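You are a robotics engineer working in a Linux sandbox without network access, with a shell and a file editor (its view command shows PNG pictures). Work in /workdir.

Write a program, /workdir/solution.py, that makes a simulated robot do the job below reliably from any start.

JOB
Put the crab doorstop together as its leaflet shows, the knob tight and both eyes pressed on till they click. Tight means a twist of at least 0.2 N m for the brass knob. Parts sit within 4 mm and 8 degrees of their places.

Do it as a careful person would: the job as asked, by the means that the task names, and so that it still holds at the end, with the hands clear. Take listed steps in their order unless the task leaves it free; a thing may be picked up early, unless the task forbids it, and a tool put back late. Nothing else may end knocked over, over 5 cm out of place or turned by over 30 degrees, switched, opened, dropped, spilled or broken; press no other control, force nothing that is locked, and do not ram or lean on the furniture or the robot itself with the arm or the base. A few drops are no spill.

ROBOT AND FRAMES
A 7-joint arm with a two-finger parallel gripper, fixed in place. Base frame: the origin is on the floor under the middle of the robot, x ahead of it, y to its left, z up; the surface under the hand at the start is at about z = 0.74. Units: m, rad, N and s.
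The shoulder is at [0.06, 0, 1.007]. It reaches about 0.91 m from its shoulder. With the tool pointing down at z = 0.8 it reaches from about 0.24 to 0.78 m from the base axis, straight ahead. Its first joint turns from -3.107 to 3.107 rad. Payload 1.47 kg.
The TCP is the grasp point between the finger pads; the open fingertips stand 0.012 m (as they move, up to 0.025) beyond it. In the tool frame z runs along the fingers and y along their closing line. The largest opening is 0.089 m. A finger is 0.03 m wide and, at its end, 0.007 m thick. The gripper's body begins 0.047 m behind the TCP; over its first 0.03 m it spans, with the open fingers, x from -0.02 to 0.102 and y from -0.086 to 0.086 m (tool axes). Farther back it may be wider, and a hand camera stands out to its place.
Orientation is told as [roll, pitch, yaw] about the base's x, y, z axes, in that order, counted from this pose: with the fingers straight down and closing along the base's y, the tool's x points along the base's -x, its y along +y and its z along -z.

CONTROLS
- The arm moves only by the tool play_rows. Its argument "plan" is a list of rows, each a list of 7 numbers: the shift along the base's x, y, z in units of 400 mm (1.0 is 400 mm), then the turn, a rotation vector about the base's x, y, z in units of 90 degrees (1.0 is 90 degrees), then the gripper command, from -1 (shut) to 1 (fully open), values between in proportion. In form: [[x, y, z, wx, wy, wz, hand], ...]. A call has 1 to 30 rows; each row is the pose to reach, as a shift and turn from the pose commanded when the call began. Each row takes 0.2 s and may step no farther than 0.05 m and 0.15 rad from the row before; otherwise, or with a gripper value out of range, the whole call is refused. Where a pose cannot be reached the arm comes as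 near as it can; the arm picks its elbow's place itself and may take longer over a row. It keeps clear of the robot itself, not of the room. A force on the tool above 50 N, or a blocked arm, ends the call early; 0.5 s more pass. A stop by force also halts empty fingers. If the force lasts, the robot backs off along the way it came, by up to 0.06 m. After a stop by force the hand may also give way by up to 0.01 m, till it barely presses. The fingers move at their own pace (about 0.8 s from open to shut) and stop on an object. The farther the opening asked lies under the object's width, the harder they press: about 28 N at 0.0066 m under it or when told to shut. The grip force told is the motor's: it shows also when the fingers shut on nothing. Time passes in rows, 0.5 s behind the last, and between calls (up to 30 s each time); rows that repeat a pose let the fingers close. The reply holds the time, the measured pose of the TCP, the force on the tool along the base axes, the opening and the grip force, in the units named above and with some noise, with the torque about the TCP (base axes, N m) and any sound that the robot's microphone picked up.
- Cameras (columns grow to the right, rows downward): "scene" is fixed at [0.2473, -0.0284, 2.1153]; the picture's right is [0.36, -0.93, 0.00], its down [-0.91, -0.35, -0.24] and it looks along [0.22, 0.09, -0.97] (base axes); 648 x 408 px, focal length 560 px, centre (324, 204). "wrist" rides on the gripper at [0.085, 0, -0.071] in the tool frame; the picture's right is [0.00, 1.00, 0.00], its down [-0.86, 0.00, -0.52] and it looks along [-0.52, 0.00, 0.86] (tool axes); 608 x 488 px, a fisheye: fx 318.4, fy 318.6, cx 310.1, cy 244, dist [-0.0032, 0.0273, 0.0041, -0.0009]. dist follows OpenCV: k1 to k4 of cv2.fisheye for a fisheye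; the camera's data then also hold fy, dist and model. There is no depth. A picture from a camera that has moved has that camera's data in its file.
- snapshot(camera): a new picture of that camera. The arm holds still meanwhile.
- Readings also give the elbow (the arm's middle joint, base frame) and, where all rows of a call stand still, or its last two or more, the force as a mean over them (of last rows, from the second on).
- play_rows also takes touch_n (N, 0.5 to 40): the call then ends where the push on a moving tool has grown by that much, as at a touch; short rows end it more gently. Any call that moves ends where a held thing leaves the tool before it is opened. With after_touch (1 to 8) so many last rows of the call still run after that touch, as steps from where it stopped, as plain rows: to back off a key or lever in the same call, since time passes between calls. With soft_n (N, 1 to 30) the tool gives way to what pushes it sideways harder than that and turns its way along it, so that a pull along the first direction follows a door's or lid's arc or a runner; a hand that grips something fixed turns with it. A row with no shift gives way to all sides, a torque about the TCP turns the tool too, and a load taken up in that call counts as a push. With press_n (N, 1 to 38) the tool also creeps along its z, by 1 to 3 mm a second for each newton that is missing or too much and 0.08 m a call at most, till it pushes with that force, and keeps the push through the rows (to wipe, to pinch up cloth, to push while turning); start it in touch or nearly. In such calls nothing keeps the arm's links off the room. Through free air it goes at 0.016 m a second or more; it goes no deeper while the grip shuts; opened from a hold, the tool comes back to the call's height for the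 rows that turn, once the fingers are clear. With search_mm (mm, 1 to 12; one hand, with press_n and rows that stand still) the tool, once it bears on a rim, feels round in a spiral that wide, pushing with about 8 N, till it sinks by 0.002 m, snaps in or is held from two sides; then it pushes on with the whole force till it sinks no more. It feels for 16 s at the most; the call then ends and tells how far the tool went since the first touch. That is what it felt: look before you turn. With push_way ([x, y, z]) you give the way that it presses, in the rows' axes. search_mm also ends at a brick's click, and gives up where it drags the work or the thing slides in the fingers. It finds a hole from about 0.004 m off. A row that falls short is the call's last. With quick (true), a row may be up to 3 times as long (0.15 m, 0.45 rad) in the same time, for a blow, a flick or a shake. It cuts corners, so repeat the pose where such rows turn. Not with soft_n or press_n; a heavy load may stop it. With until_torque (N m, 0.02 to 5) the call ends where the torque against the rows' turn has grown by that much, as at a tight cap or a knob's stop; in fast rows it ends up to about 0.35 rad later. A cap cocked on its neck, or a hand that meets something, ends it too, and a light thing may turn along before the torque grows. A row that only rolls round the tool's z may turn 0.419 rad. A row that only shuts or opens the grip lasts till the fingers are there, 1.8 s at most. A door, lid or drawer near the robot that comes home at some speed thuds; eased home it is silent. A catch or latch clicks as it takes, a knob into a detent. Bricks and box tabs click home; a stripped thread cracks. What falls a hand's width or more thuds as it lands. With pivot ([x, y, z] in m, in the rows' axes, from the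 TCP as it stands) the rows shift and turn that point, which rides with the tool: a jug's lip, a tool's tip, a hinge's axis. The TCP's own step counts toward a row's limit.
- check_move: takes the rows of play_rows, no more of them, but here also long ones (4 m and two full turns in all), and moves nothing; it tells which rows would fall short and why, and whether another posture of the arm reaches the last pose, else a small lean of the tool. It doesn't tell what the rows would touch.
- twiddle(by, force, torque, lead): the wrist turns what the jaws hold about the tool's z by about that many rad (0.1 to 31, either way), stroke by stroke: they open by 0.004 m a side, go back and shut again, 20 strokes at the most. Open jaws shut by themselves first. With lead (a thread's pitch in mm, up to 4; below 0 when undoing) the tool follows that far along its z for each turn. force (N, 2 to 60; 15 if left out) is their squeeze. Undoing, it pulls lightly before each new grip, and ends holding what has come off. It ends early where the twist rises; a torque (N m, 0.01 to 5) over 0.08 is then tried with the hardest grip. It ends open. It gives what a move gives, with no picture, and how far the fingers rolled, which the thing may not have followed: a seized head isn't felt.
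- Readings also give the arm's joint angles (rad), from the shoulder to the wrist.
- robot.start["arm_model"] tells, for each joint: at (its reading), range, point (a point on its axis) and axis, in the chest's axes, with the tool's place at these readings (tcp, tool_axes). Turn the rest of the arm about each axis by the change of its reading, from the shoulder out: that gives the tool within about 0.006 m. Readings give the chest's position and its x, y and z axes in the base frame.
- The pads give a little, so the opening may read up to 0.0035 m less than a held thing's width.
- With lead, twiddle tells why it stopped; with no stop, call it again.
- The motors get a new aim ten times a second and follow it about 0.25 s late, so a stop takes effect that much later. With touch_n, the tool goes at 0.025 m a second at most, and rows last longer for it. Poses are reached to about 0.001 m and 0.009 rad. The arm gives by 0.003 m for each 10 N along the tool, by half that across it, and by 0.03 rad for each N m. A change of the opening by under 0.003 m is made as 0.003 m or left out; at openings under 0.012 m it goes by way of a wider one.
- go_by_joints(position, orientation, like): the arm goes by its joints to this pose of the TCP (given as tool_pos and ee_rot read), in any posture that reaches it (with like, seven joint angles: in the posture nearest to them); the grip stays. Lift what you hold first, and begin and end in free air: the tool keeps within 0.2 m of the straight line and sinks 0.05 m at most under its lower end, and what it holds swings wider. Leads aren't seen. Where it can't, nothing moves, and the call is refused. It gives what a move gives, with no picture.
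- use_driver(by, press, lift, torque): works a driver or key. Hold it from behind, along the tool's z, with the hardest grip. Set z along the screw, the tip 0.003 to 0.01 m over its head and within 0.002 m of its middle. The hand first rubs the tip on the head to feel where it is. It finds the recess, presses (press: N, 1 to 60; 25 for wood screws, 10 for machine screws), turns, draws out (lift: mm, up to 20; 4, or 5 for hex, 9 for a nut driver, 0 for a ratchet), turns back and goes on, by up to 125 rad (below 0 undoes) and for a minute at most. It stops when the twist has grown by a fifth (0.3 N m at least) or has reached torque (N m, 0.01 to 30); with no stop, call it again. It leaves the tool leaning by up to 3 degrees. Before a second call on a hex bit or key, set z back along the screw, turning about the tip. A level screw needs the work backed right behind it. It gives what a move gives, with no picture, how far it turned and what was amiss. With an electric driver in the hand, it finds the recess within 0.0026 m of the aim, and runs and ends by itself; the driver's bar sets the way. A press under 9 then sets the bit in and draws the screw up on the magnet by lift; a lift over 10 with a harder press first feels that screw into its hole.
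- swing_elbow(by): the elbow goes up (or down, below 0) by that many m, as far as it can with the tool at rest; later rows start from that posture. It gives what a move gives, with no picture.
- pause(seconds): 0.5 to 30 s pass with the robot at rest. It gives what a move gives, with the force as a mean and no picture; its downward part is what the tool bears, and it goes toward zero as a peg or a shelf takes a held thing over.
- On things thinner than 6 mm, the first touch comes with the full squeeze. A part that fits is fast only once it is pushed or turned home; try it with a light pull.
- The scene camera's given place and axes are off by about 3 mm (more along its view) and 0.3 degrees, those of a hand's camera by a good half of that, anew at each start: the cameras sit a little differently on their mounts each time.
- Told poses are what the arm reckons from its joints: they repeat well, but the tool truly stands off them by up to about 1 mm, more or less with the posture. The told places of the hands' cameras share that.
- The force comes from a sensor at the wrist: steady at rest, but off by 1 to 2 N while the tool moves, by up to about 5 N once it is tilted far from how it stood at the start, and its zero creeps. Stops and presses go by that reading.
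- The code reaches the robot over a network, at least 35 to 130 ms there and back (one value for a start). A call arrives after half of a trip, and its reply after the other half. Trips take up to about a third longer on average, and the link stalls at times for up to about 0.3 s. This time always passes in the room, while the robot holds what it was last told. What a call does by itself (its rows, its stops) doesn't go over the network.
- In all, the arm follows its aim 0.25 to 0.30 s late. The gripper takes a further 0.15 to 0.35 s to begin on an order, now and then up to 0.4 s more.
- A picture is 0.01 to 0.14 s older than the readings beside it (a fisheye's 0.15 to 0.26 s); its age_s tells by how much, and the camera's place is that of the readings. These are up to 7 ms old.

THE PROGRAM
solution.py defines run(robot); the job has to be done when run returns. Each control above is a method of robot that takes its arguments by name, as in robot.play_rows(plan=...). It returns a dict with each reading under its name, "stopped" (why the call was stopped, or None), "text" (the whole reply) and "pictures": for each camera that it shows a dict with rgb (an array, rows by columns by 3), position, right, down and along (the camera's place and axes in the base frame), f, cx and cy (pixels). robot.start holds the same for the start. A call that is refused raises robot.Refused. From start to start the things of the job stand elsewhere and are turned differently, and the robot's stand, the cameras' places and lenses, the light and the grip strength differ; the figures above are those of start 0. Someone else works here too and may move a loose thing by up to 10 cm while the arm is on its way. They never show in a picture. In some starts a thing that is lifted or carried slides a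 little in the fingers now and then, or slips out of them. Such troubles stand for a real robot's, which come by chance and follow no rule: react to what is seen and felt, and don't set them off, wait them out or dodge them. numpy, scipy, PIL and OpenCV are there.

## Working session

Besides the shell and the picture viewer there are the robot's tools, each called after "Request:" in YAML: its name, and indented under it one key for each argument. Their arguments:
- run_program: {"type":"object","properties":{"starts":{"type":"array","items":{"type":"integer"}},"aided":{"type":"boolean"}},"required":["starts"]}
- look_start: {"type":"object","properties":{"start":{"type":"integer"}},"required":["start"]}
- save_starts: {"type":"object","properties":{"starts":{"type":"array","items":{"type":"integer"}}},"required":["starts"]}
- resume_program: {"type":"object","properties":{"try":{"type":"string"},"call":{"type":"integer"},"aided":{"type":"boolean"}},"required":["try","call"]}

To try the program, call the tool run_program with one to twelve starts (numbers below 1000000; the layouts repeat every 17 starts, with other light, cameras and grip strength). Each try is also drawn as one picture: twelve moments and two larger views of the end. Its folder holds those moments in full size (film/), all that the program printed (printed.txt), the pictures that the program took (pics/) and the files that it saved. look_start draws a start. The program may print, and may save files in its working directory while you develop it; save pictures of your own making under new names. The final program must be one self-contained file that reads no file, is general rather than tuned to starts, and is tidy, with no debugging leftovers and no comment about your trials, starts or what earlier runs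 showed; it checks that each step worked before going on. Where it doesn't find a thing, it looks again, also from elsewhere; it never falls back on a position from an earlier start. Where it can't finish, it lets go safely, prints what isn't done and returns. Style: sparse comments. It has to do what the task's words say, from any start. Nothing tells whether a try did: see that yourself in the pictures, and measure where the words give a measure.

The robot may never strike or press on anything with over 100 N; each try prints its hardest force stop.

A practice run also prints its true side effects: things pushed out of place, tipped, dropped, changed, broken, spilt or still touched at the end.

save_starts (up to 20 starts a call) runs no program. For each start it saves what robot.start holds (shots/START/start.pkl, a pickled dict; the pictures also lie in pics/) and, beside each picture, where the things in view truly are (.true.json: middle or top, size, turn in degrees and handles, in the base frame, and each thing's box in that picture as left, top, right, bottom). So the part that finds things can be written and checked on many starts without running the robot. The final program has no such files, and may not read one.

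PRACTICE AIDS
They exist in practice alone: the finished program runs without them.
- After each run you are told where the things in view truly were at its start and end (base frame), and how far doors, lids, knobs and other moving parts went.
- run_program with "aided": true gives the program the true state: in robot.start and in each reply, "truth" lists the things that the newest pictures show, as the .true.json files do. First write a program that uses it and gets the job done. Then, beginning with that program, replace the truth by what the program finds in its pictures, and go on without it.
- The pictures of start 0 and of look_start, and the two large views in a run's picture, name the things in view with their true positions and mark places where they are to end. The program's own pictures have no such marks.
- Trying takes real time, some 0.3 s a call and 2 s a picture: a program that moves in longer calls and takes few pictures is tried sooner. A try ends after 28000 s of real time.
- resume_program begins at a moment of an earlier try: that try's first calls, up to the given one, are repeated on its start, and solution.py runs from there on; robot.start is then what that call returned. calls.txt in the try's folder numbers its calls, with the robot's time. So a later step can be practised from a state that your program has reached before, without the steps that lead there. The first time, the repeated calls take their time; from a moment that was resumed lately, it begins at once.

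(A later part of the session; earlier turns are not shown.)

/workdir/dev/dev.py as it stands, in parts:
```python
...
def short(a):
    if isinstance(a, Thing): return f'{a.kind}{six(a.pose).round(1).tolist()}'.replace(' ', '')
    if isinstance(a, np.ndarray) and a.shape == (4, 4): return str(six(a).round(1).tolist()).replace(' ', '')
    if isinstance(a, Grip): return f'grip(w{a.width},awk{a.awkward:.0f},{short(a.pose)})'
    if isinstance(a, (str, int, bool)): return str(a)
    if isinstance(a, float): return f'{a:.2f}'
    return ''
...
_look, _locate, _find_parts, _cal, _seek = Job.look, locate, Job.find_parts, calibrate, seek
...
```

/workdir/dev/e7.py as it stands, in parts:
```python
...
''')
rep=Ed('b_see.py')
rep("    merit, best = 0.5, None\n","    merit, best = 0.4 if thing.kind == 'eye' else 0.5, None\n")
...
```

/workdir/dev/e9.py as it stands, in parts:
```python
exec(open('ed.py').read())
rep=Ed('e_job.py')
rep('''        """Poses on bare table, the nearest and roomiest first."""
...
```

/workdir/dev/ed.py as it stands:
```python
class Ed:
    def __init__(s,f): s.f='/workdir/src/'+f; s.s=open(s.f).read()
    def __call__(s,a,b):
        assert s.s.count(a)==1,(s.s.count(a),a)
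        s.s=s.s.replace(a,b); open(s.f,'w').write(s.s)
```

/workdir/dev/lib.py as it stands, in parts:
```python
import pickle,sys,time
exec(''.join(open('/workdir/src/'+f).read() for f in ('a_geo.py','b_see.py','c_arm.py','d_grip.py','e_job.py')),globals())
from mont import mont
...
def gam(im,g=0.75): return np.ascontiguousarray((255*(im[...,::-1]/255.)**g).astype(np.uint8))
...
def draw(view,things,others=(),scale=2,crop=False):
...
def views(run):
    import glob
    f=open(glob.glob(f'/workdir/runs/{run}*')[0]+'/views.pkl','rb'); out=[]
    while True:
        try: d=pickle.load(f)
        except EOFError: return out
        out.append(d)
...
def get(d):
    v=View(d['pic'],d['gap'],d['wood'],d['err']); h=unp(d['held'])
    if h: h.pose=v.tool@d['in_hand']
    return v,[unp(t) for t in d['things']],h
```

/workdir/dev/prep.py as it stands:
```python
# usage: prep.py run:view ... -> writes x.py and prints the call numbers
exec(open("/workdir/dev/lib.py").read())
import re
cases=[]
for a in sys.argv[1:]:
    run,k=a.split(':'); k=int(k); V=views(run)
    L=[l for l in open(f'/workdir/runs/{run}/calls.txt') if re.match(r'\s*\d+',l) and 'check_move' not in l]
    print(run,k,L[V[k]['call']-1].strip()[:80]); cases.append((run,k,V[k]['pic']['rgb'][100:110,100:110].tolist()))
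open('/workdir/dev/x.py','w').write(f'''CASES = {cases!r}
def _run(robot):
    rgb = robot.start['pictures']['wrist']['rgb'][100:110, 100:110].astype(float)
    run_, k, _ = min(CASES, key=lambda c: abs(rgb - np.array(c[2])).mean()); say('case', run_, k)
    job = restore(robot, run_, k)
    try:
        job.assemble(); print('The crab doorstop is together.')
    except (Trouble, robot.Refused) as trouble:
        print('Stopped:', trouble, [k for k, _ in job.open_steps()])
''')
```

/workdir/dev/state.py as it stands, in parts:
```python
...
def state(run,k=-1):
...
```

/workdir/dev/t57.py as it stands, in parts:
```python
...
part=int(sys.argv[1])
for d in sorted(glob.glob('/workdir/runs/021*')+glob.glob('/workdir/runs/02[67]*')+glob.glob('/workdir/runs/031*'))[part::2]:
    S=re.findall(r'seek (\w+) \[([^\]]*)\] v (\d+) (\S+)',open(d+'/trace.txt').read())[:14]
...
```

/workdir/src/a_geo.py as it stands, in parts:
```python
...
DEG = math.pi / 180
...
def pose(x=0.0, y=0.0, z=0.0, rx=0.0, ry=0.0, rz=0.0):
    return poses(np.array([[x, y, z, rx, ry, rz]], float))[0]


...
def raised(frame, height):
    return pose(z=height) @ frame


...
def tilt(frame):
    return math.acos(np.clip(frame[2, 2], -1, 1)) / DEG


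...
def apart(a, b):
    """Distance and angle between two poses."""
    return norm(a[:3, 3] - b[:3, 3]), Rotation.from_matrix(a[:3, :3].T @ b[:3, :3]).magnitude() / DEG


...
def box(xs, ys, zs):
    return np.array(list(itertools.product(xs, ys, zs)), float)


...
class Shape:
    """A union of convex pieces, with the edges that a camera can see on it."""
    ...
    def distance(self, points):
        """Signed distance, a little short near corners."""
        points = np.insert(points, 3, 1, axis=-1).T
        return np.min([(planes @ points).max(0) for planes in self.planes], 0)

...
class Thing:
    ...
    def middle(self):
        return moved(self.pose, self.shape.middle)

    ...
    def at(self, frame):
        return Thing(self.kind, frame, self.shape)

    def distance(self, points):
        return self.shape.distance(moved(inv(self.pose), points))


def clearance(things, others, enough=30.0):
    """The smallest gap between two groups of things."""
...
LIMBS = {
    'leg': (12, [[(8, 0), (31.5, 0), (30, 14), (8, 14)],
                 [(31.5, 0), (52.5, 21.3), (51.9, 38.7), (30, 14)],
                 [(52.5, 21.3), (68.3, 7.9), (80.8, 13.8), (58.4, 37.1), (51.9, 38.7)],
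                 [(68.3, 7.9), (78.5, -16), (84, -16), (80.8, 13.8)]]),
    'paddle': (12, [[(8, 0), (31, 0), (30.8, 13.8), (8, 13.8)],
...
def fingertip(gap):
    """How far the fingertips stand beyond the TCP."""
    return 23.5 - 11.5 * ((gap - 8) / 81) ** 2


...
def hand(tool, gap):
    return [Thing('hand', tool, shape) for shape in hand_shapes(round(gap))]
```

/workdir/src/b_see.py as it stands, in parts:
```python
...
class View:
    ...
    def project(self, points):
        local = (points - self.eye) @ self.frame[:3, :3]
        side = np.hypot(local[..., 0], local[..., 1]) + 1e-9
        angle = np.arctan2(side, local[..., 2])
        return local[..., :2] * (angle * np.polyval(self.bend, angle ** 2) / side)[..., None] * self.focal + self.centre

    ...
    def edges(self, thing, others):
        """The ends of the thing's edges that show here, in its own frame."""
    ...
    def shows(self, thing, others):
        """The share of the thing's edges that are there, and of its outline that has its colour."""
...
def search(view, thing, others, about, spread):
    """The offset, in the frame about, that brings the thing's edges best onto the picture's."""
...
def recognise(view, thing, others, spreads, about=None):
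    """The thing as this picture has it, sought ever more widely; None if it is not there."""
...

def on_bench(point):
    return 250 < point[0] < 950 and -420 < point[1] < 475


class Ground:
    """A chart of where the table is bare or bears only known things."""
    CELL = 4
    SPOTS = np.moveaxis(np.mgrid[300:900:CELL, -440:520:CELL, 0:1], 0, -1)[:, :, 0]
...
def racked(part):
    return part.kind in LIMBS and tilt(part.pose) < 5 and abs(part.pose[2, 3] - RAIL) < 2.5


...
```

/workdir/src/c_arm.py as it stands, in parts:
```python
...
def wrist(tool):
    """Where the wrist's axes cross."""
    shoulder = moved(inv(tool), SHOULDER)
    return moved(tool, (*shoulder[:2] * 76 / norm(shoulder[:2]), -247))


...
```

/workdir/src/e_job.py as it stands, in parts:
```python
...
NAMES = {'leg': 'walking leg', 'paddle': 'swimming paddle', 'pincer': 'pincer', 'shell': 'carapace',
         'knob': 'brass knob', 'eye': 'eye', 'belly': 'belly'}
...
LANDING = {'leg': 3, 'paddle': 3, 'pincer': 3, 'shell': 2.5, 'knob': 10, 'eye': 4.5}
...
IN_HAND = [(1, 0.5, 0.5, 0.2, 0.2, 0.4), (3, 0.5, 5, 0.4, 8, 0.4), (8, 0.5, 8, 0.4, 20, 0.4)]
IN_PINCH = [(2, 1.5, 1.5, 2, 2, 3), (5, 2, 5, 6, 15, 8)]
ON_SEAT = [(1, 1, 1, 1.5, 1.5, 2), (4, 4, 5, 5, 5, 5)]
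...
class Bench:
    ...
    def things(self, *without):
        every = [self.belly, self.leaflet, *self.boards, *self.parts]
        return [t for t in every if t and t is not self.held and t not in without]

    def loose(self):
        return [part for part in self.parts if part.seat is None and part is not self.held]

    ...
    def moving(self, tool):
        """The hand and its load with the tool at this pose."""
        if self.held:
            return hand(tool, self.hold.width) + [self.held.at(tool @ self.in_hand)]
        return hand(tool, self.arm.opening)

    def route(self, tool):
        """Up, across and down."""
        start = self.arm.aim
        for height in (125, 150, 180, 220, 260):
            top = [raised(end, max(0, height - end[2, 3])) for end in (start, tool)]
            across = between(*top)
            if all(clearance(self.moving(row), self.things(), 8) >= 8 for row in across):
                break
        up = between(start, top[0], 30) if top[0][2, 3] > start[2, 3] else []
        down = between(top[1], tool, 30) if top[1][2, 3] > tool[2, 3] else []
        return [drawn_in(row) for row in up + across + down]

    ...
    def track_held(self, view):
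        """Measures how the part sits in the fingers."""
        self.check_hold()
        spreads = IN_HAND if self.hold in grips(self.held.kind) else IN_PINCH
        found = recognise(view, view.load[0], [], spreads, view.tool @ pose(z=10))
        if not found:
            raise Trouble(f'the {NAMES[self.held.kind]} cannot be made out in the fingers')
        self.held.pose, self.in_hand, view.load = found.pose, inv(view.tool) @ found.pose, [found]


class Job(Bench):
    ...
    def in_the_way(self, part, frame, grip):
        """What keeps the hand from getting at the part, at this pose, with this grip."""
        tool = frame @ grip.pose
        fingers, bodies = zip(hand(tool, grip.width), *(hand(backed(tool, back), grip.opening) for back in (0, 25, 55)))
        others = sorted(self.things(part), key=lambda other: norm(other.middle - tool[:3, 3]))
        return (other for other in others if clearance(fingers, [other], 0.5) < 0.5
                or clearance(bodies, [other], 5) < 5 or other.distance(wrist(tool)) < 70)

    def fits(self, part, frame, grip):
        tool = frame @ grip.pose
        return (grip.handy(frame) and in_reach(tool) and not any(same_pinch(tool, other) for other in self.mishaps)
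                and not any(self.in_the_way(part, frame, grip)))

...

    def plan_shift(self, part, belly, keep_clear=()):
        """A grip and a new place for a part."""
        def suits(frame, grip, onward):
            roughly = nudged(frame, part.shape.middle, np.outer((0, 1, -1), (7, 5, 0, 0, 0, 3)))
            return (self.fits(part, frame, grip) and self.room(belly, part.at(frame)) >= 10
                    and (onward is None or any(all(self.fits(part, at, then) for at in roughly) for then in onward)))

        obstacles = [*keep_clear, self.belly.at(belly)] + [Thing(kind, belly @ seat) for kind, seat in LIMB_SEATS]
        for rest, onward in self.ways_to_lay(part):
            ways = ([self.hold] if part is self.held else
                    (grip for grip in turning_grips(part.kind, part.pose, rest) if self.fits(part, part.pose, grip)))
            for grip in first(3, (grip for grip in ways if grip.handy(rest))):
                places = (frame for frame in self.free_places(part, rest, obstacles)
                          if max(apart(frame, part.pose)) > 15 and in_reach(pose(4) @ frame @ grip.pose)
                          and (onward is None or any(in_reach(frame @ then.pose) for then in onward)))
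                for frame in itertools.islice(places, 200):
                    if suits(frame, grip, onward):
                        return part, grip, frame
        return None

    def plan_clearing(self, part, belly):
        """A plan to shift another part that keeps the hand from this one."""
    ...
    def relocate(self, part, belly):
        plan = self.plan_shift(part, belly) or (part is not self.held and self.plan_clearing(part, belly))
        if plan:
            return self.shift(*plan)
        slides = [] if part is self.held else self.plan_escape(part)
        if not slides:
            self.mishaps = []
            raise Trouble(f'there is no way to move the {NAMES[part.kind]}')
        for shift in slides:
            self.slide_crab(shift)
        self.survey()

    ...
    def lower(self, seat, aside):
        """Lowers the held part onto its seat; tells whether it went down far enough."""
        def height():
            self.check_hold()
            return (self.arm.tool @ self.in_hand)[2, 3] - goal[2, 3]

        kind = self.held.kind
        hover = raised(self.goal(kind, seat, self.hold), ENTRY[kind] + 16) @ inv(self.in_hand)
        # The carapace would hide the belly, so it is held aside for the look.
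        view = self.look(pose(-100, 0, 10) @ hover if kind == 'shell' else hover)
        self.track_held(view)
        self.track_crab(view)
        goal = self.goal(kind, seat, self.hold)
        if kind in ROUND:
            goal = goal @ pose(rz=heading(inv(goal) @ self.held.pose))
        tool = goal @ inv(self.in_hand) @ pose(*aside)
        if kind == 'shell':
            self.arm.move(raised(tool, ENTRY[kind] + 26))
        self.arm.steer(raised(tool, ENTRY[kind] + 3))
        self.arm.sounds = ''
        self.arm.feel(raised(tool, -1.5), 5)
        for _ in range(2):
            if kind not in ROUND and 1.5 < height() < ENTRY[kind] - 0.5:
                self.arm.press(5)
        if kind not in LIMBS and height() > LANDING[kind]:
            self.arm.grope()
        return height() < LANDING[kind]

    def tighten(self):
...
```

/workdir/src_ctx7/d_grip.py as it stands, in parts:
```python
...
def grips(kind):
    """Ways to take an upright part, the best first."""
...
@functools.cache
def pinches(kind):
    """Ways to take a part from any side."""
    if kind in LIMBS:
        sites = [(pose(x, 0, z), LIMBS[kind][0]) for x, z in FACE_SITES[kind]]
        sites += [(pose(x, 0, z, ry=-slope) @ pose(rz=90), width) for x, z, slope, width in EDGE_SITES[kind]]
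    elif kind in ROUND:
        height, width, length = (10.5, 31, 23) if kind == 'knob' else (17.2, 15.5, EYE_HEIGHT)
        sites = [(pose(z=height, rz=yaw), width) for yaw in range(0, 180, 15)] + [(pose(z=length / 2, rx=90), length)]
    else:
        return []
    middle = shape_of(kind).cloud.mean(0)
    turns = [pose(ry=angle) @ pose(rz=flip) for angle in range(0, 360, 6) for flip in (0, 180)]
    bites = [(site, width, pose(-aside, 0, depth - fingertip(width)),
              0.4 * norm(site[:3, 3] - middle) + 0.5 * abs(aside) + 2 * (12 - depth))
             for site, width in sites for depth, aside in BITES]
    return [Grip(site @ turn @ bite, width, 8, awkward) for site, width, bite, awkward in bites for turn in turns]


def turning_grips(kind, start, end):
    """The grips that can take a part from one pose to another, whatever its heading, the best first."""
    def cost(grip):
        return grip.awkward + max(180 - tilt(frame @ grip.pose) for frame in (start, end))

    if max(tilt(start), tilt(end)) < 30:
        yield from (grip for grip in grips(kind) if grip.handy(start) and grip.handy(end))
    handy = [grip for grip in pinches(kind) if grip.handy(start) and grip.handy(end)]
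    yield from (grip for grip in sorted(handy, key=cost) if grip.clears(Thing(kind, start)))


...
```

View /workdir/v/a.png

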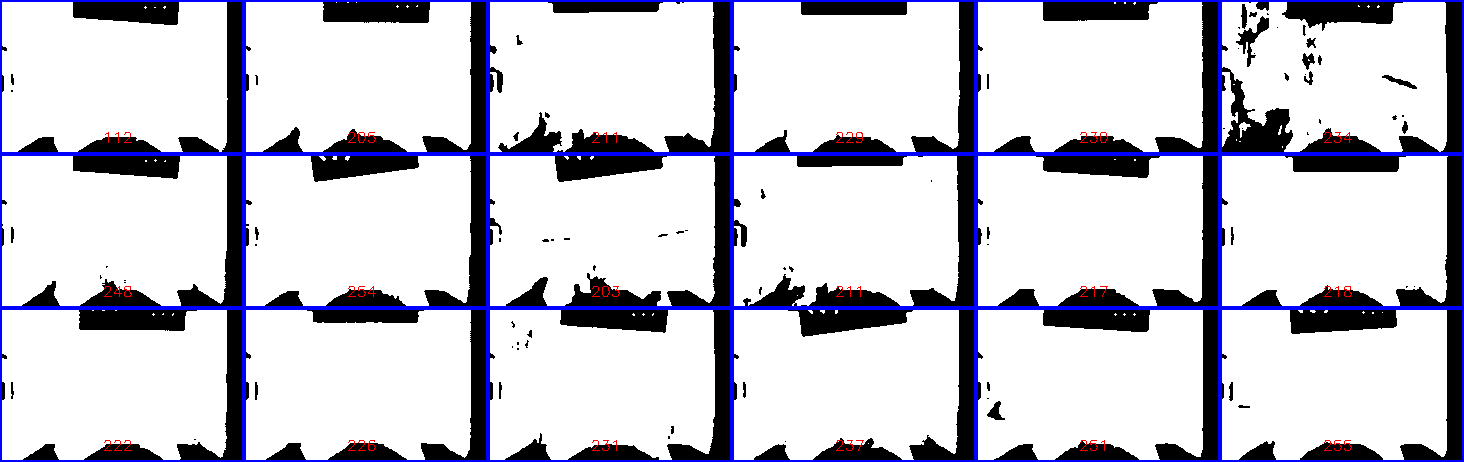

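```bash
cd /workdir; grep -E "confirm leg\[|confirm shell|track_crab shell|lose|mount (shell|eye|knob)|twiddle|search" runs/033_start231/trace.txt | cut -c1-210 | head -50; awk '/^\[4(3[5-9]|4[0-9]|5[0-7])/' runs/033_start231/trace.txt | cut -c1-250
```

```text
[ 44    74]  lose leg[632.8,-116.6,101.5,-0.0,-0.2,-176.4]
[ 85   142]  confirm leg[687.8,-20.9,15.2,-0.3,-0.5,-115.2] [59.0,-23.0,16.0,0.0,0.0,-25.0]
[ 87   144]   v17 confirm leg[687.2,-21.4,14.7,-1.0,-0.6,-115.3] d [ 0.78 -0.34 -0.5  -0.21 -0.53 -0.1 ] shows [0.93 0.9 ] 45
[105   172]  confirm leg[687.9,97.4,15.7,0.0,-0.1,115.1] [-59.0,-23.0,16.0,-0.0,-0.0,-155.0]
[107   174]   v20 confirm leg[687.3,97.7,14.7,0.4,-0.0,115.1] d [ 0.52  0.49 -0.97  0.19 -0.2  -0.02] shows [0.89 0.9 ] 47
[125   202]  confirm leg[711.8,105.0,16.0,-0.0,0.1,88.0] [-67.0,1.0,16.0,0.0,0.0,178.0]
[127   204]   v23 confirm leg[712.0,105.3,15.6,0.1,-0.2,88.2] d [ 0.36 -0.11 -0.43 -0.12 -0.28  0.22] shows [0.92 0.95] 49
[144   232]  confirm leg[712.2,-28.3,16.2,-0.1,0.0,-87.9] [67.0,1.0,16.0,0.0,0.0,2.0]
[146   234]   v26 confirm leg[711.7,-28.8,15.6,0.1,-0.7,-87.8] d [ 0.57 -0.45 -0.68  0.55 -0.35  0.09] shows [1.   0.96] 47
[164   264]  confirm leg[735.6,-18.5,16.4,0.2,0.0,-62.1] [57.0,25.0,16.0,0.0,0.0,28.0]
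[166   265]   v29 confirm leg[735.9,-19.1,15.8,0.1,0.9,-62.2] d [ 0.69 -0.11 -0.59 -0.46  0.71 -0.18] shows [0.88 0.96] 48
[185   299]  confirm leg[735.4,95.5,17.1,0.7,-0.9,61.9] [-57.0,25.0,16.0,0.0,0.0,152.0]
[187   300]   v32 confirm leg[735.4,95.0,15.2,0.2,-0.5,61.6] d [-0.38 -0.2  -1.82 -0.19  0.57 -0.28] shows [0.96 0.97] 47
[198   318]  lose paddle[578.7,226.0,100.7,-0.5,0.6,167.9]
[222   364]   lose paddle[587.7,256.2,42.6,-17.2,117.5,108.1]
[393   643] mount shell [0.0,0.0,30.0,0.0,0.0,0.0]
[402   660]  confirm shell[711.5,38.2,30.7,0.0,-0.2,-89.9] [0.0,0.0,30.0,0.0,0.0,0.0]
[404   661]   v71 confirm shell[711.2,38.1,30.5,0.2,-0.0,-90.2] d [ 0.18 -0.3  -0.18 -0.05  0.21 -0.28] shows [0.84 1.  ] 154
[413   676] mount knob [0.0,0.0,55.0,0.0,0.0,0.0]
[416   680]   v73 track_crab shell[711.3,38.1,30.7,0.0,0.0,-90.1] d [-0.03  0.16  0.72  0.    0.    0.13] shows [0.85 1.  ] 131
[421   752]   twiddle {'by': 31.0, 'lead': 1.25, 'torque': 0.3} z 82.9 F [-0.1 -0.4  0.3] Tz 0.0 gap 0.0468 fingers rolled: 18.326 | strokes: 7
[422   815]   twiddle {'by': 31.0, 'lead': 1.25, 'torque': 0.3} z 81.1 F [-0.5 -0.5 -0.3] Tz 0.0 gap 0.046 fingers rolled: 16.057 | strokes: 6
[423   860]   twiddle {'by': 23.617000000000004, 'lead': 1.25, 'torque': 0.3} z 80.5 F [-0.4 -0.3  0. ] Tz -0.01 gap 0.0451 fingers rolled: 3.857 | strokes: 5 | stopped: the twist at the wrist rose to the torqu
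[436   879] mount eye [17.0,-42.0,42.8,0.0,0.0,0.0]
[439   884]   v76 track_crab shell[711.4,39.3,29.8,0.0,0.0,-92.6] d [-1.18  0.07 -0.17  0.    0.   -2.52] shows [0.86 0.98] 173
[444   898]   play_rows {'press_n': 6, 'search_mm': 5, 'push_way': [0, 0, -1]} z 68.4 F [ 0.  -1.6  0.7] Tz -0.01 gap 0.0151 the tool went since the first touch: [-0.0051, 0.0057, -0.0085] | stopped in row 12: 
[456   914]   lose eye[668.7,24.2,42.6,0.0,-0.0,-2.6]
[468   930]   v79 track_crab shell[711.5,38.7,29.7,-0.0,0.0,-92.6] d [ 0.54  0.15 -0.27 -0.   -0.    0.01] shows [0.79 0.99] 171
[512  1016]   v90 track_crab shell[711.6,38.6,29.5,-0.0,0.0,-92.6] d [ 0.09  0.08 -0.48 -0.   -0.   -0.  ] shows [0.8 1. ] 170
[542  1071] mount eye [17.0,-42.0,42.8,0.0,0.0,0.0]
[546  1079]   v95 track_crab shell[711.6,39.1,30.2,0.0,-0.0,-92.6] d [-0.46 -0.01  0.18  0.    0.   -0.03] shows [0.85 0.98] 182
[551  1090]   play_rows {'press_n': 6, 'search_mm': 5, 'push_way': [0, 0, -1]} z 71.3 F [ 1.  -0.2  1.3] Tz -0.02 gap 0.0151 the tool went since the first touch: [0.0011, 0.0002, 0.0002] | stopped in row 12: it
[573  1125] mount eye [-17.0,-42.0,42.8,0.0,0.0,0.0]
[576  1130]   v98 track_crab shell[711.8,39.3,30.1,0.0,0.0,-92.6] d [-0.18  0.17  0.07  0.    0.    0.04] shows [0.86 0.98] 125
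[606  1176]   v101 track_crab shell[711.6,38.9,29.8,-0.0,0.0,-92.5] d [ 0.33 -0.16 -0.23 -0.   -0.    0.05] shows [0.81 1.  ] 156
[435   878]  shut on 15.1
[436   879]  play_rows {'touch_n': 5} z 38.0 F [-0.4 -0.5  0. ] Tz -0.01 gap 0.0151 
[436   879] mount eye [17.0,-42.0,42.8,0.0,0.0,0.0]
[436   879]  lower [17.0,-42.0,42.8,0.0,0.0,0.0] 
[439   884]   v76 track_held eye[669.4,21.7,67.7,0.2,0.2,0.1] d [ 0.65 -0.51 -0.63  0.15  0.05 -0.  ] shows [0.71 0.67] 34
[439   884]   v76 track_held eye[671.4,21.7,70.2,0.6,2.6,0.1] d [ 3.28 -0.42 -3.03  0.55 -2.39  0.01] shows [0.78 0.68] 32
[439   884]   v76 track_held eye[672.7,22.0,71.9,0.5,4.1,0.1] d [ 5.   -0.67 -4.69  0.52 -3.86  0.02] shows [0.83 0.65] 30
[439   884]   v76 track_crab shell[711.4,39.3,29.8,0.0,0.0,-92.6] d [-1.18  0.07 -0.17  0.    0.   -2.52] shows [0.86 0.98] 173
[443   888]   play_rows {'touch_n': 5} z 76.8 F [-1.7 -0.4  1.2] Tz -0.01 gap 0.0151 stopped in row 4: touch
[444   898]   play_rows {'press_n': 6, 'search_mm': 5, 'push_way': [0, 0, -1]} z 68.4 F [ 0.  -1.6  0.7] Tz -0.01 gap 0.0151 the tool went since the first touch: [-0.0051, 0.0057, -0.0085] | stopped in row 12: it sank and bears again, or is held from
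[446   901]  press_home eye[668.7,24.2,42.6,0.0,-0.0,-2.6]
[447   902]   shut on 0.0
[451   908]   play_rows {'touch_n': 5} z 88.6 F [-0.5 -0.3  0. ] Tz -0.01 gap 0.0 
[453   911]   -> False
[453   911]  pick eye[668.7,24.2,42.6,0.0,-0.0,-2.6] grip(w15.5,awk0,[0.0,-0.0,26.4,-180.0,0.0,0.0])
[456   914]   v77 grasp eye[669.6,24.1,42.6,0.0,-0.0,-2.5] d [ 0.91 -0.07 -0.02  0.   -0.    0.05] shows [0.34 0.  ] 38
[456   914]   lose eye[668.7,24.2,42.6,0.0,-0.0,-2.6]
[456   914]   TROUBLE the eye is not where it was
[456   914] recover
```

```bash
cd /workdir; ls runs/033_start231 runs/033_start231/film | head -40; cat runs/033_start231/printed.txt | cut -c1-300; cat > dev/t61.py <<'E'
import glob,re,numpy as np
rows=[]
for f in sorted(glob.glob('/workdir/runs/0[23]*/trace.txt')):
    if int(f.split('/')[3][:3])<26: continue
    groups={}
    for l in open(f):
        m=re.search(r'v(\d+) track_held (\w+)\[.*\] d \[(.*?)\] shows \[(.*?)\]',l)
        if m: groups.setdefault((m[1],m[2]),[]).append((np.array(m[3].split(),float),np.array(m[4].split(),float)))
    for (v,k),g in groups.items():
        if len(g)>1 or abs(g[0][0][:3]).max()>1.5:
            print(f.split('/')[3],v,k,' | '.join(f"{d[0]:.1f},{d[2]:.1f},{d[4]:.0f}:{s[0]:.2f}" for d,s in g))
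        rows.append(k)
print({k:rows.count(k) for k in set(rows)})
E
python dev/t61.py | head -120
```

```text
runs/033_start231:
calls.txt
film
film.png
pics
printed.txt
solution.py
trace.txt
views.pkl

runs/033_start231/film:
00_0s.png
01_35s.png
02_81s.png
03_120s.png
04_171s.png
05_239s.png
06_372s.png
07_515s.png
08_640s.png
09_815s.png
10_1009s.png
11_1176s.png
The crab doorstop is together.
026_start103 35 pincer 0.4,-1.9,0:0.58 | 1.8,-5.0,0:0.92
026_start104 43 knob 0.0,0.1,-0:0.75 | -0.6,0.8,-1:0.79 | -15.4,6.2,35:0.79
026_start106 32 leg 0.7,0.0,-0:0.75 | 0.5,0.2,-1:0.84
026_start106 41 paddle 0.2,0.1,-0:0.74 | -0.1,0.4,-2:0.92
026_start107 11 leg -0.4,0.0,0:0.70 | -0.8,1.8,3:0.97
026_start109 22 leg 1.6,0.0,-0:0.94
026_start109 48 eye 1.7,-0.6,0:0.92
026_start110 32 paddle -1.6,-0.1,0:0.74 | -1.7,1.5,3:0.97
027_start111 41 pincer 0.5,-1.9,0:0.81
027_start116 34 pincer 0.0,0.4,0:0.75 | -0.5,-0.5,-1:0.81 | -0.5,-0.5,-1:0.81
027_start117 22 leg 0.6,-0.1,-0:0.75 | -0.1,2.6,1:0.94
031_start112 44 paddle -1.6,-0.9,-0:0.76
031_start112 51 pincer 3.5,0.6,0:0.54 | -0.7,9.4,0:0.79
031_start112 54 pincer 0.0,-0.1,-0:0.75 | -0.3,1.6,3:0.87
031_start205 16 leg -0.6,0.2,-0:0.73 | -1.1,0.8,-2:0.97
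031_start205 40 pincer -0.9,0.4,-0:0.75 | -0.8,-1.9,-4:0.83
031_start205 43 pincer 0.1,-0.2,0:0.72 | 0.0,0.7,3:0.84
031_start205 47 pincer -0.4,-0.3,0:0.69 | -0.6,0.9,3:0.92
031_start205 63 pincer -0.2,-0.2,-0:0.53 | 2.1,-5.1,-0:0.81
031_start211 34 pincer 0.5,-1.6,0:0.78
031_start229 47 knob 0.3,1.6,0:0.65 | 1.6,-0.4,-2:0.88
031_start234 14 leg 0.2,0.2,-0:0.75 | -0.2,0.5,-1:0.91
031_start234 41 pincer -2.0,-0.5,0:0.43 | 2.3,-6.3,2:1.00
032_start117 48 knob 1.8,1.8,0:0.84
032_start211 12 leg 0.4,-0.0,-0:0.72 | -0.4,0.7,-2:0.88
032_start211 33 pincer -0.3,-1.0,0:0.44 | 1.7,-3.8,1:0.72 | 1.7,-3.8,1:0.72
032_start211 52 knob 1.3,1.9,0:0.74 | 0.3,3.4,-3:0.92
033_start203 9 leg 0.9,0.0,-0:0.55 | 1.5,12.6,-1:0.94
033_start211 28 paddle 0.7,-1.6,0:0.88
033_start211 31 pincer -0.8,1.1,-0:0.70 | -0.4,-0.2,-2:0.78 | -0.4,-0.2,-2:0.81
033_start222 9 knob 1.6,-0.7,-0:0.90
033_start226 45 pincer -0.7,1.1,0:0.72 | -0.3,-0.3,-2:0.89
033_start231 76 eye 0.7,-0.6,0:0.71 | 3.3,-3.0,-2:0.78 | 5.0,-4.7,-4:0.83
033_start231 88 eye 1.8,-1.3,-0:0.91
033_start237 9 leg 0.1,0.4,0:0.75 | -0.1,1.4,2:0.94
033_start237 36 pincer 0.8,-0.3,-0:0.72 | 0.6,-0.1,-3:0.97
033_start255 14 leg 0.8,0.0,-0:0.75 | 0.3,0.4,-2:0.94
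033_start255 26 leg 0.8,-0.0,-0:0.75 | -0.4,3.5,1:0.92
{'knob': 51, 'pincer': 81, 'eye': 74, 'leg': 227, 'paddle': 73, 'shell': 53}
```

```bash
cd /workdir/dev; grep -E "v(95|98) track_held|v(75|94|97) grasp" ../runs/033_start231/trace.txt | cut -c1-170; awk '/^\[5(4[6-9]|5[0-9])/' ../runs/033_start231/trace.txt | grep play_rows | cut -c1-200; cat > t62.py <<'E'
exec(open("lib.py").read())
V=views('033_start231')
ims=[]
for k in (76,95,98):
    v,th,h=get(V[k]); v.load=[h]
    row=[]
    c=v.project(h.middle)
    def crop(im): return im[int(c[1]-45)*5:int(c[1]+45)*5,int(c[0]-40)*5:int(c[0]+40)*5]
    row.append(crop(cv2.resize(gam(v.rgb,0.55),None,fx=5,fy=5,interpolation=cv2.INTER_CUBIC)))
    for sp in (IN_HAND[0],IN_HAND[2]):
        f=_locate(v,h,[],sp,v.tool@pose(z=10)); row.append(crop(draw(v,[f],scale=5)))
    ims.append(np.hstack(row))
cv2.imwrite('/workdir/v/a.png',np.vstack(ims))
E
OMP_NUM_THREADS=1 python t62.py
```

```text
[430   870]  v75 grasp eye[709.1,-263.4,0.0,0.0,-0.0,0.0] d [ 0.29 -0.18  0.03  0.01 -0.01 -0.05] shows [0.95 0.93] 38
[536  1063]  v94 grasp eye[492.1,39.8,-0.1,0.0,-0.0,-174.1] d [-0.08  0.26 -0.09  0.    0.    0.  ] shows [1.  0.9] 39
[546  1079]   v95 track_held eye[669.2,23.0,68.3,0.0,-0.1,27.6] d [ 0.63 -0.08 -0.81  0.01  0.04 -0.  ] shows [0.91 0.64] 33
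[567  1116]  v97 grasp eye[794.9,-225.4,-0.1,0.0,-0.0,-0.0] d [ 0.62 -0.09 -0.05  0.01 -0.02  0.  ] shows [0.87 0.78] 30
[576  1130]   v98 track_held eye[671.6,57.7,67.6,0.3,0.0,-2.5] d [ 1.01  0.09 -0.6   0.03  0.08  0.03] shows [0.97 0.65] 34
[550  1084]   play_rows {'touch_n': 5} z 78.2 F [-0.6 -0.1  0.2] Tz -0.02 gap 0.0151 stopped in row 6: touch
[551  1090]   play_rows {'press_n': 6, 'search_mm': 5, 'push_way': [0, 0, -1]} z 71.3 F [ 1.  -0.2  1.3] Tz -0.02 gap 0.0151 the tool went since the first touch: [0.0011, 0.0002, 0.0002] | stopped in 
[558  1100]   play_rows {'touch_n': 5} z 94.0 F [-0.6 -0.1  0.6] Tz -0.02 gap 0.0 stopped in row 9: touch
[559  1103]   play_rows {'press_n': 14, 'soft_n': 1, 'push_way': [0, 0, -1]} z 93.4 F [-1.2 -0.2 13.4] Tz -0.02 gap 0.0 
```

View /workdir/v/a.png

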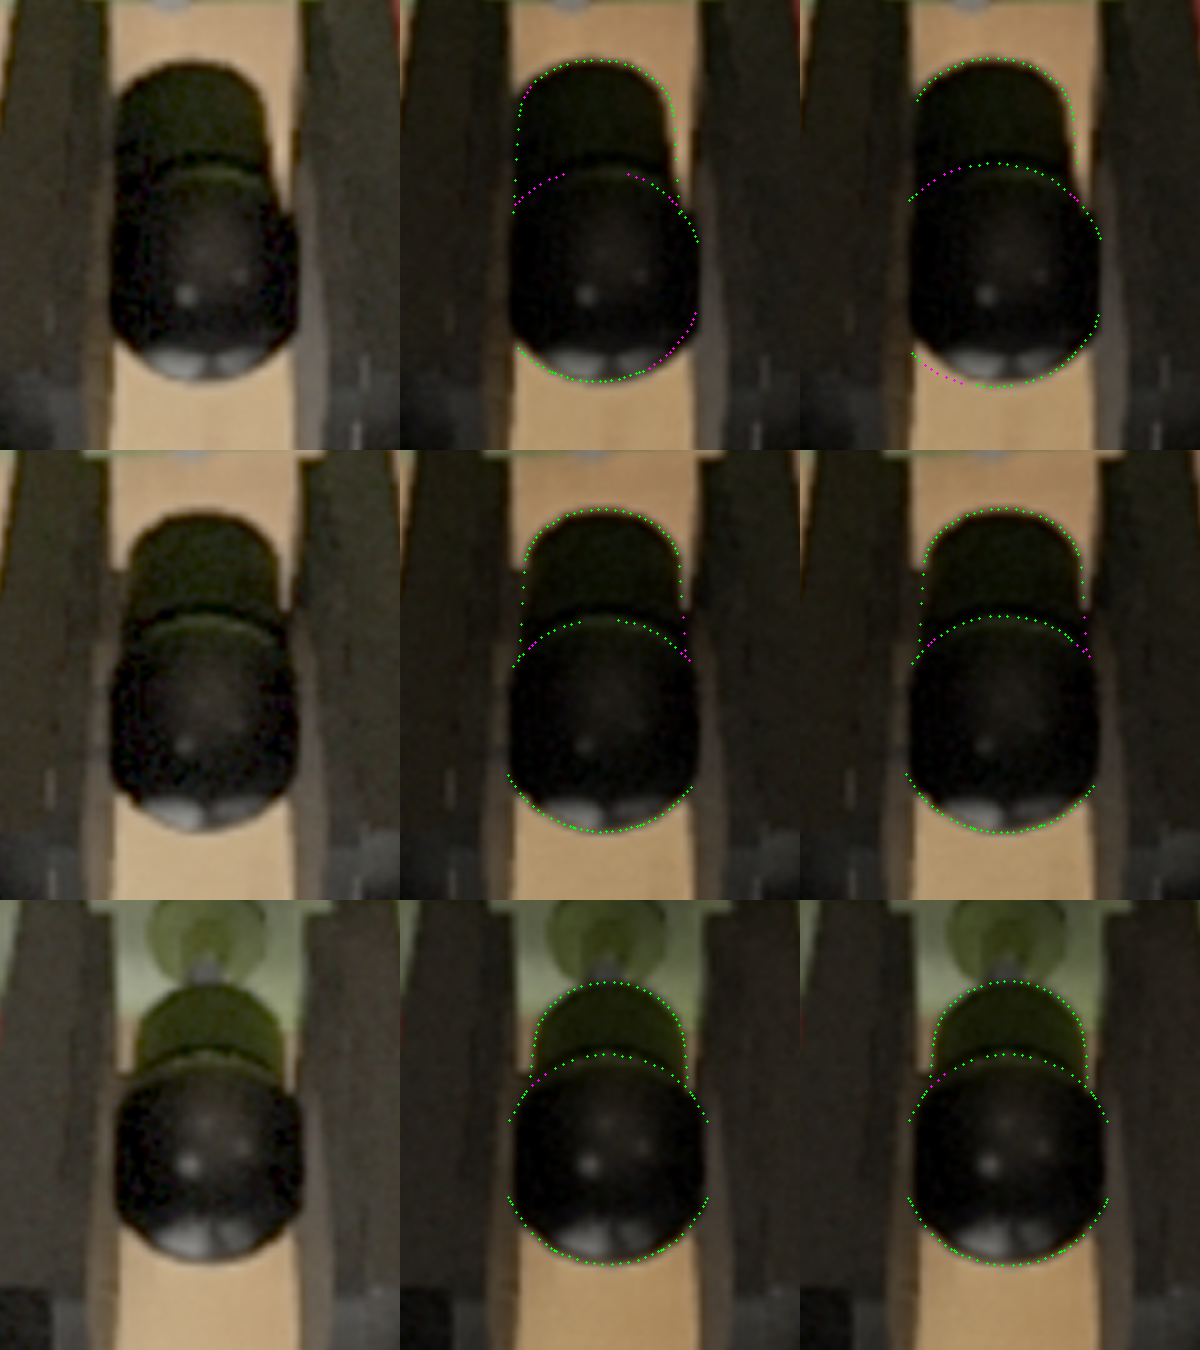

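```bash
cd /workdir/dev; cat > t63.py <<'E'
exec(open("lib.py").read())
import glob,os,re
locate=_locate
NEW=[(1, 0.5, 0.5, 2, 0.2, 0.1), (1, 0.5, 5, 6, 8, 0.1), (2, 0.5, 8, 10, 20, 0.1)]
out=[]
for run in sorted(glob.glob('/workdir/runs/02[67]*')+glob.glob('/workdir/runs/03*')):
    ks=sorted({int(m) for m in re.findall(r'v(\d+) track_held eye',open(run+'/trace.txt').read())})
    if not ks: continue
    V=views(os.path.basename(run))
    for k in ks:
        v,th,h=get(V[k])
        if tilt(h.pose)>10: continue
        r=[]
        for sp in (IN_HAND,NEW):
            f=recognise(v,h,[],sp,v.tool@pose(z=10))
            r.append(np.r_[f.pose[:3,3]-h.pose[:3,3],(f.pose[:3,2]-h.pose[:3,2])[:2]/DEG,v.shows(f,[])[0]])
        out.append(r)
        if abs(r[0]-r[1])[:3].max()>0.5: print(run[-12:],k,r[0],r[1])
out=np.array(out); print(len(out),out.mean(0),out.std(0))
V=views('033_start231')
for k in range(64,len(V)):
    v,th,h=get(V[k]); t=min((t for t in th if t.kind=='leg'),key=lambda t:norm(t.pose[:2,3]-(712,105)))
    o=[x for x in th if x is not t]+([h] if h else [])
    if len(v.edges(t,o))>15 and norm(v.eye-t.middle)<300:
        f=locate(v,t,o,(1,1,.5,1,1,4)); print(k,short(t),short(f),np.array(v.shows(f,o)))
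E
OMP_NUM_THREADS=1 python t63.py
```

```text
032_start211 69 [-0.26 -0.03 -0.14 -0.05 -0.    0.79] [-1.84  0.6  -0.95  4.17 -2.22  0.87]
033_start231 76 [ 3.88  0.81  4.77  3.85 -0.51  0.83] [ 0.97  1.03  0.99 -0.09 -3.52  0.9 ]
72 [[ 0.62  0.    0.62 -0.01 -0.02  0.92]
 [ 0.55  0.03  0.56 -0.01 -0.16  0.93]] [[0.61 0.15 0.58 0.46 0.06 0.04]
 [0.54 0.18 0.34 0.5  0.5  0.04]]
69 leg[712.4,105.2,15.7,0.1,-0.2,88.3] leg[711.6,105.2,15.5,0.4,-0.4,87.9] [0.83 0.91]
70 leg[712.4,105.2,15.7,0.1,-0.2,88.3] leg[711.9,105.5,15.8,-0.9,-0.3,87.5] [0.88 0.95]
73 leg[711.7,105.6,16.3,0.1,-0.2,88.3] leg[711.5,105.8,15.7,0.1,-1.1,88.1] [0.84 0.71]
74 leg[711.7,105.6,16.4,0.1,-0.0,88.4] leg[711.5,105.8,15.2,0.2,-1.6,83.6] [0.82 0.73]
76 leg[711.7,105.6,16.4,0.1,-0.0,88.4] leg[711.5,105.7,14.9,0.5,-1.9,83.4] [0.82 0.62]
77 leg[714.7,106.7,15.5,0.1,-0.0,85.9] leg[712.2,106.7,14.1,1.5,-0.8,83.9] [0.93 0.66]
82 leg[714.9,106.2,15.4,0.1,-0.0,85.9] leg[710.9,107.1,14.7,0.8,-1.7,83.2] [0.92 0.68]
95 leg[714.9,106.1,15.2,0.1,-0.0,85.9] leg[711.9,106.9,14.2,1.3,-0.7,83.9] [0.98 0.67]
96 leg[715.0,106.6,15.8,0.1,-0.0,85.9] leg[711.8,106.3,14.5,1.8,-0.8,83.6] [0.91 0.7 ]
98 leg[715.0,106.6,15.8,0.1,-0.0,85.9] leg[712.0,106.0,14.8,1.3,-1.1,83.6] [0.96 0.8 ]
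99 leg[715.1,106.7,15.7,0.1,-0.0,85.9] leg[711.9,106.1,14.7,1.3,-0.5,83.7] [0.89 0.72]
```

```bash
cd /workdir; rm -rf src_ctx8; cp -r src src_ctx8; cd dev; cat > e10.py <<'E'
exec(open('ed.py').read())
rep=Ed('e_job.py')
rep("""IN_PINCH = [""","""BY_THE_BALL = [(1, 0.5, 0.5, 2, 0.2, 0.1), (1, 0.5, 5, 6, 8, 0.1), (2, 0.5, 8, 10, 20, 0.1)]
IN_PINCH = [""")
rep("""        spreads = IN_HAND if self.hold in grips(self.held.kind) else IN_PINCH
""","""        kind = self.held.kind
        spreads = IN_PINCH if self.hold not in grips(kind) else BY_THE_BALL if kind == 'eye' else IN_HAND
""")
rep("""f'the {NAMES[self.held.kind]} cannot be made out""","""f'the {NAMES[kind]} cannot be made out""")
rep("""        return height() < LANDING[kind]
""","""        return height() < LANDING[kind] and apart(raised(tool, height()), self.arm.tool)[0] < 5.5
""")
rep("""clearance(self.moving(row), self.things(), 8) >= 8""","""clearance(self.moving(row), [OFF_BENCH, *self.things()], 8) >= 8""")
rep("""sorted(self.things(part), key=lambda other: norm(other.middle - tool[:3, 3]))""","""sorted([OFF_BENCH, *self.things(part)], key=lambda other: norm(other.middle - tool[:3, 3]))""")
rep("""    def plan_shift(self, part, belly, keep_clear=()):""","""    def plan_shift(self, part, belly, keep_clear=(), rolls=(0,)):""")
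rep("""            ways = ([self.hold] if part is self.held else
                    (grip for grip in turning_grips(part.kind, part.pose, rest) if self.fits(part, part.pose, grip)))
""","""            ways = turning_grips(part.kind, part.pose, rest, rolls)
            ways = [self.hold] if part is self.held else (grip for grip in ways if self.fits(part, part.pose, grip))
""")
rep("""        plan = self.plan_shift(part, belly) or (part is not self.held and self.plan_clearing(part, belly))
        if plan:
""","""        plan = self.plan_shift(part, belly)
        if not plan and part is not self.held:
            plan = self.plan_shift(part, belly, rolls=(15, -15)) or self.plan_clearing(part, belly)
        if plan:
""")
rep=Ed('b_see.py')
rep("""def on_bench(point):
    return 250 < point[0] < 950 and -420 < point[1] < 475
""","""def on_bench(point):
    return 250 < point[0] < 950 and -420 < point[1] < 475


# The table goes on to the left with other people's work, so the hand stays high there.
OFF_BENCH = Thing('other work', pose(), Shape([box((400, 900), (490, 600), (0, 120))]))
""")
rep=Ed('d_grip.py')
rep("""def pinches(kind):
    \"\"\"Ways to take a part from any side.\"\"\"""","""def pinches(kind, roll):
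    \"\"\"Ways to take a part from any side. With roll, the fingers come askew and turn it as they shut.\"\"\"""")
rep("""    bites = [(site, width, pose(-aside, 0, depth - fingertip(width)),
""","""    slack = abs(roll) / 7
    bites = [(site, width + slack, pose(rx=roll) @ pose(-aside, 0, depth - slack - fingertip(width)),
""")
rep("""def turning_grips(kind, start, end):""","""def turning_grips(kind, start, end, rolls=(0,)):""")
rep("""    handy = [grip for grip in pinches(kind) if""","""    handy = [grip for roll in rolls for grip in pinches(kind, roll) if""")
E
python e10.py; cat state.py; cat > t64.py <<'E'
exec(open("state.py").read())
E
```

```text
import sys; _n=__name__; __name__='x'; exec(open("dry.py").read()); __name__=_n
class R0:
    start=dict(finger_gap=.089,ee_rot=[0,0,0],tool_pos=[.45,0,1.0]); Refused=KeyError
Dry.survey=lambda self: None
def state(run,k=-1):
    V=views(run); v,T,h=get(V[k]); j=Job(R0); j.__class__=Dry; j.log=[]
    for t in T:
        if t.kind=='belly': j.belly=t
        elif t.kind=='leaflet': j.leaflet=t
        elif t.kind=='board': j.boards.append(t)
        else:
            if t.seat is not None: t.seat=[s for k_,s in STEPS if np.allclose(s,t.seat) and k_==t.kind][0]
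            j.parts.append(t)
    j.ground=Ground([get(V[i]|{'err':V[6]['err']})[0] for i in range(3)],[t for t in get(V[6])[1] if t.kind!='leaflet'])
    return j
def plan_view(j,extra=(),s=1.2):
    im=np.full((int(520*s),int(800*s),3),230,np.uint8); C={'leg':(255,80,0),'paddle':(0,130,255),'pincer':(0,0,200),'shell':(0,130,0),'knob':(0,200,230),'eye':(0,0,0),'belly':(150,170,170),'board':(90,130,170),'leaflet':(255,255,255),'hand':(200,0,200)}
    for t in [*j.things(),*extra]:
        for c in t.shape.corners:
            P=moved(t.pose,c); cv2.fillConvexPoly(im,cv2.convexHull(np.int32(np.c_[420-P[:,1],900-P[:,0]]*s)),C[t.kind])
    return im
```

```bash
cd /workdir/dev; cat > e10.py <<'E'
exec(open('ed.py').read())
rep=Ed('e_job.py')
rep("self.plan_shift(part, belly, rolls=(15, -15)) or self.plan_clearing(part, belly)","self.plan_clearing(part, belly) or self.plan_shift(part, belly, rolls=(15, -15))")
E
python e10.py; cat > t64.py <<'E'
exec(open("state.py").read())
j=state('033_start218',28)
p=[t for t in j.loose() if t.kind=='leg'][0]; print(short(p))
for name,f in (('shift',lambda:j.plan_shift(p,j.belly.pose)),('clear',lambda:j.plan_clearing(p,j.belly.pose)),('roll',lambda:j.plan_shift(p,j.belly.pose,rolls=(15,-15)))):
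    t=time.time(); r=f(); print(name,r and [short(x) for x in r],round(time.time()-t,1))
    if r:
        tool=r[0].pose@r[1].pose; print(' tool',short(tool),'axes',tool[:3,1],tool[:3,2],'fence gap',clearance(hand(tool,r[1].opening),[OFF_BENCH]), 'low',min(t.bottom for t in hand(tool,r[1].opening)))
# racked legs next to the fence in all layouts
import glob,os
for run in sorted(glob.glob('/workdir/runs/02[67]*')+glob.glob('/workdir/runs/033*')):
    V=views(os.path.basename(run))
    if len(V)<12: continue
    d=next(d for d in V if len(d['things'])>10); T=[unp(t) for t in d['things']]
    t=max((t for t in T if t.kind in LIMBS),key=lambda t:t.middle[1]); g=grips(t.kind)[0]
    c=clearance(hand(t.pose@g.pose,g.opening),[OFF_BENCH])
    if c<30: print(run[-12:],short(t),round(c,1), OFF_BENCH.distance(wrist(t.pose@g.pose)))
E
OMP_NUM_THREADS=1 python t64.py
```

```text
leg[637.5,436.5,10.1,23.1,-123.1,-106.1]
shift None 1.3
clear None 0.3
roll ['leg[637.5,436.5,10.1,23.1,-123.1,-106.1]', 'grip(w16.142857142857142,awk32,[19.0,24.9,1.2,-25.2,-93.9,122.4])', '[476.1,415.3,8.2,48.7,-95.6,-96.7]'] 0.9
 tool [618.7,433.8,35.1,-158.6,-40.5,-38.0] axes [ 0.5  -0.86 -0.09] [ 0.37  0.3  -0.88] fence gap 5.986466359677877 low 6.131712685094719
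026_start102 leg[594.8,423.9,22.0,-0.0,0.0,-163.8] 3.5 173.4719909676686
026_start104 leg[652.8,409.6,22.0,0.0,-0.0,171.7] 6.8 173.47166041975117
026_start110 leg[633.8,404.4,22.0,-0.0,0.0,-177.9] 22.5 173.47201998909867Traceback (most recent call last):
  File "/workdir/dev/t64.py", line 13, in <module>
    d=next(d for d in V if len(d['things'])>10); T=[unp(t) for t in d['things']]
StopIteration
```

```bash
cd /workdir/dev; cat > e10.py <<'E'
exec(open('ed.py').read())
rep=Ed('e_job.py')
rep("""        others = sorted([OFF_BENCH, *self.things(part)], key=lambda other: norm(other.middle - tool[:3, 3]))
""","""        others = self.things(part) + [OFF_BENCH] * (not racked(part.at(frame)))
        others.sort(key=lambda other: norm(other.middle - tool[:3, 3]))
""")
E
python e10.py; OMP_NUM_THREADS=1 python prep.py 033_start218:22; cd ..; python dev/build.py dev res x
```

```text
033_start218 22 156 221.0 s snapshot
1954 lines
```

Request:
resume_program:
  try: "033_start218"
  call: 156
  aided: true

```text
start 218: the program ran to its end; ended at 864 s after 354 calls; force stops 0; side effects: none; picture: runs/034_start218/film.png
truly, at the start (base frame, m): walking leg middle [0.559, 0.383, 0.775], turned -154.0 degrees; swimming paddle middle [0.576, 0.352, 0.769], turned -154.0 degrees; walking leg middle [0.59, 0.32, 0.775], turned -154.0 degrees; pincer middle [0.597, 0.284, 0.778], turned -154.0 degrees; walking leg middle [0.62, 0.257, 0.775], turned -154.0 degrees; walking leg middle [0.578, -0.133, 0.775], turned 174.0 degrees; pincer middle [0.565, -0.167, 0.778], turned 174.0 degrees; walking leg middle [0.571, -0.203, 0.775], turned 174.0 degrees; walking leg middle [0.567, -0.237, 0.775], turned 174.0 degrees; swimming paddle middle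 [0.565, -0.272, 0.769], turned 174.0 degrees; carapace middle [0.753, 0.294, 0.752], turned -88.0 degrees; brass knob middle [0.684, -0.111, 0.751], turned -98.0 degrees; crab eye middle [0.758, -0.216, 0.752], turned -67.0 degrees; crab eye middle [0.808, -0.228, 0.752], turned -124.0 degrees; peg board middle [0.561, -0.202, 0.755], turned -96.0 degrees
truly, at the end (base frame, m): walking leg middle [0.763, 0.131, 0.769], turned 62.0 degrees; swimming paddle middle [0.792, 0.092, 0.763], turned 30.0 degrees; walking leg middle [0.722, 0.145, 0.769], turned 89.0 degrees; pincer middle [0.638, 0.097, 0.772], turned 152.0 degrees; walking leg middle [0.681, 0.134, 0.769], turned 115.0 degrees; walking leg middle [0.681, -0.054, 0.769], turned -115.0 degrees; pincer middle [0.638, -0.017, 0.772], turned -152.0 degrees; walking leg middle [0.723, -0.066, 0.769], turned -88.0 degrees; walking leg middle [0.763, -0.051, 0.769], turned -62.0 degrees; swimming paddle middle [0.792, -0.011, 0.763], turned -30.0 degrees; carapace middle [0.72, 0.04, 0.782], turned -90.0 degrees; brass knob middle [0.72, 0.04, 0.806], turned -122.0 degrees; crab eye middle [0.677, 0.023, 0.796], turned -68.0 degrees; crab eye middle [0.678, 0.057, 0.796], turned -125.0 degrees; peg board middle [0.58, 0.315, 0.755], turned -64.0 degrees; green pane middle [0.575, 0.49, 0.795], turned 0.0 degrees
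The crab doorstop is together.
```

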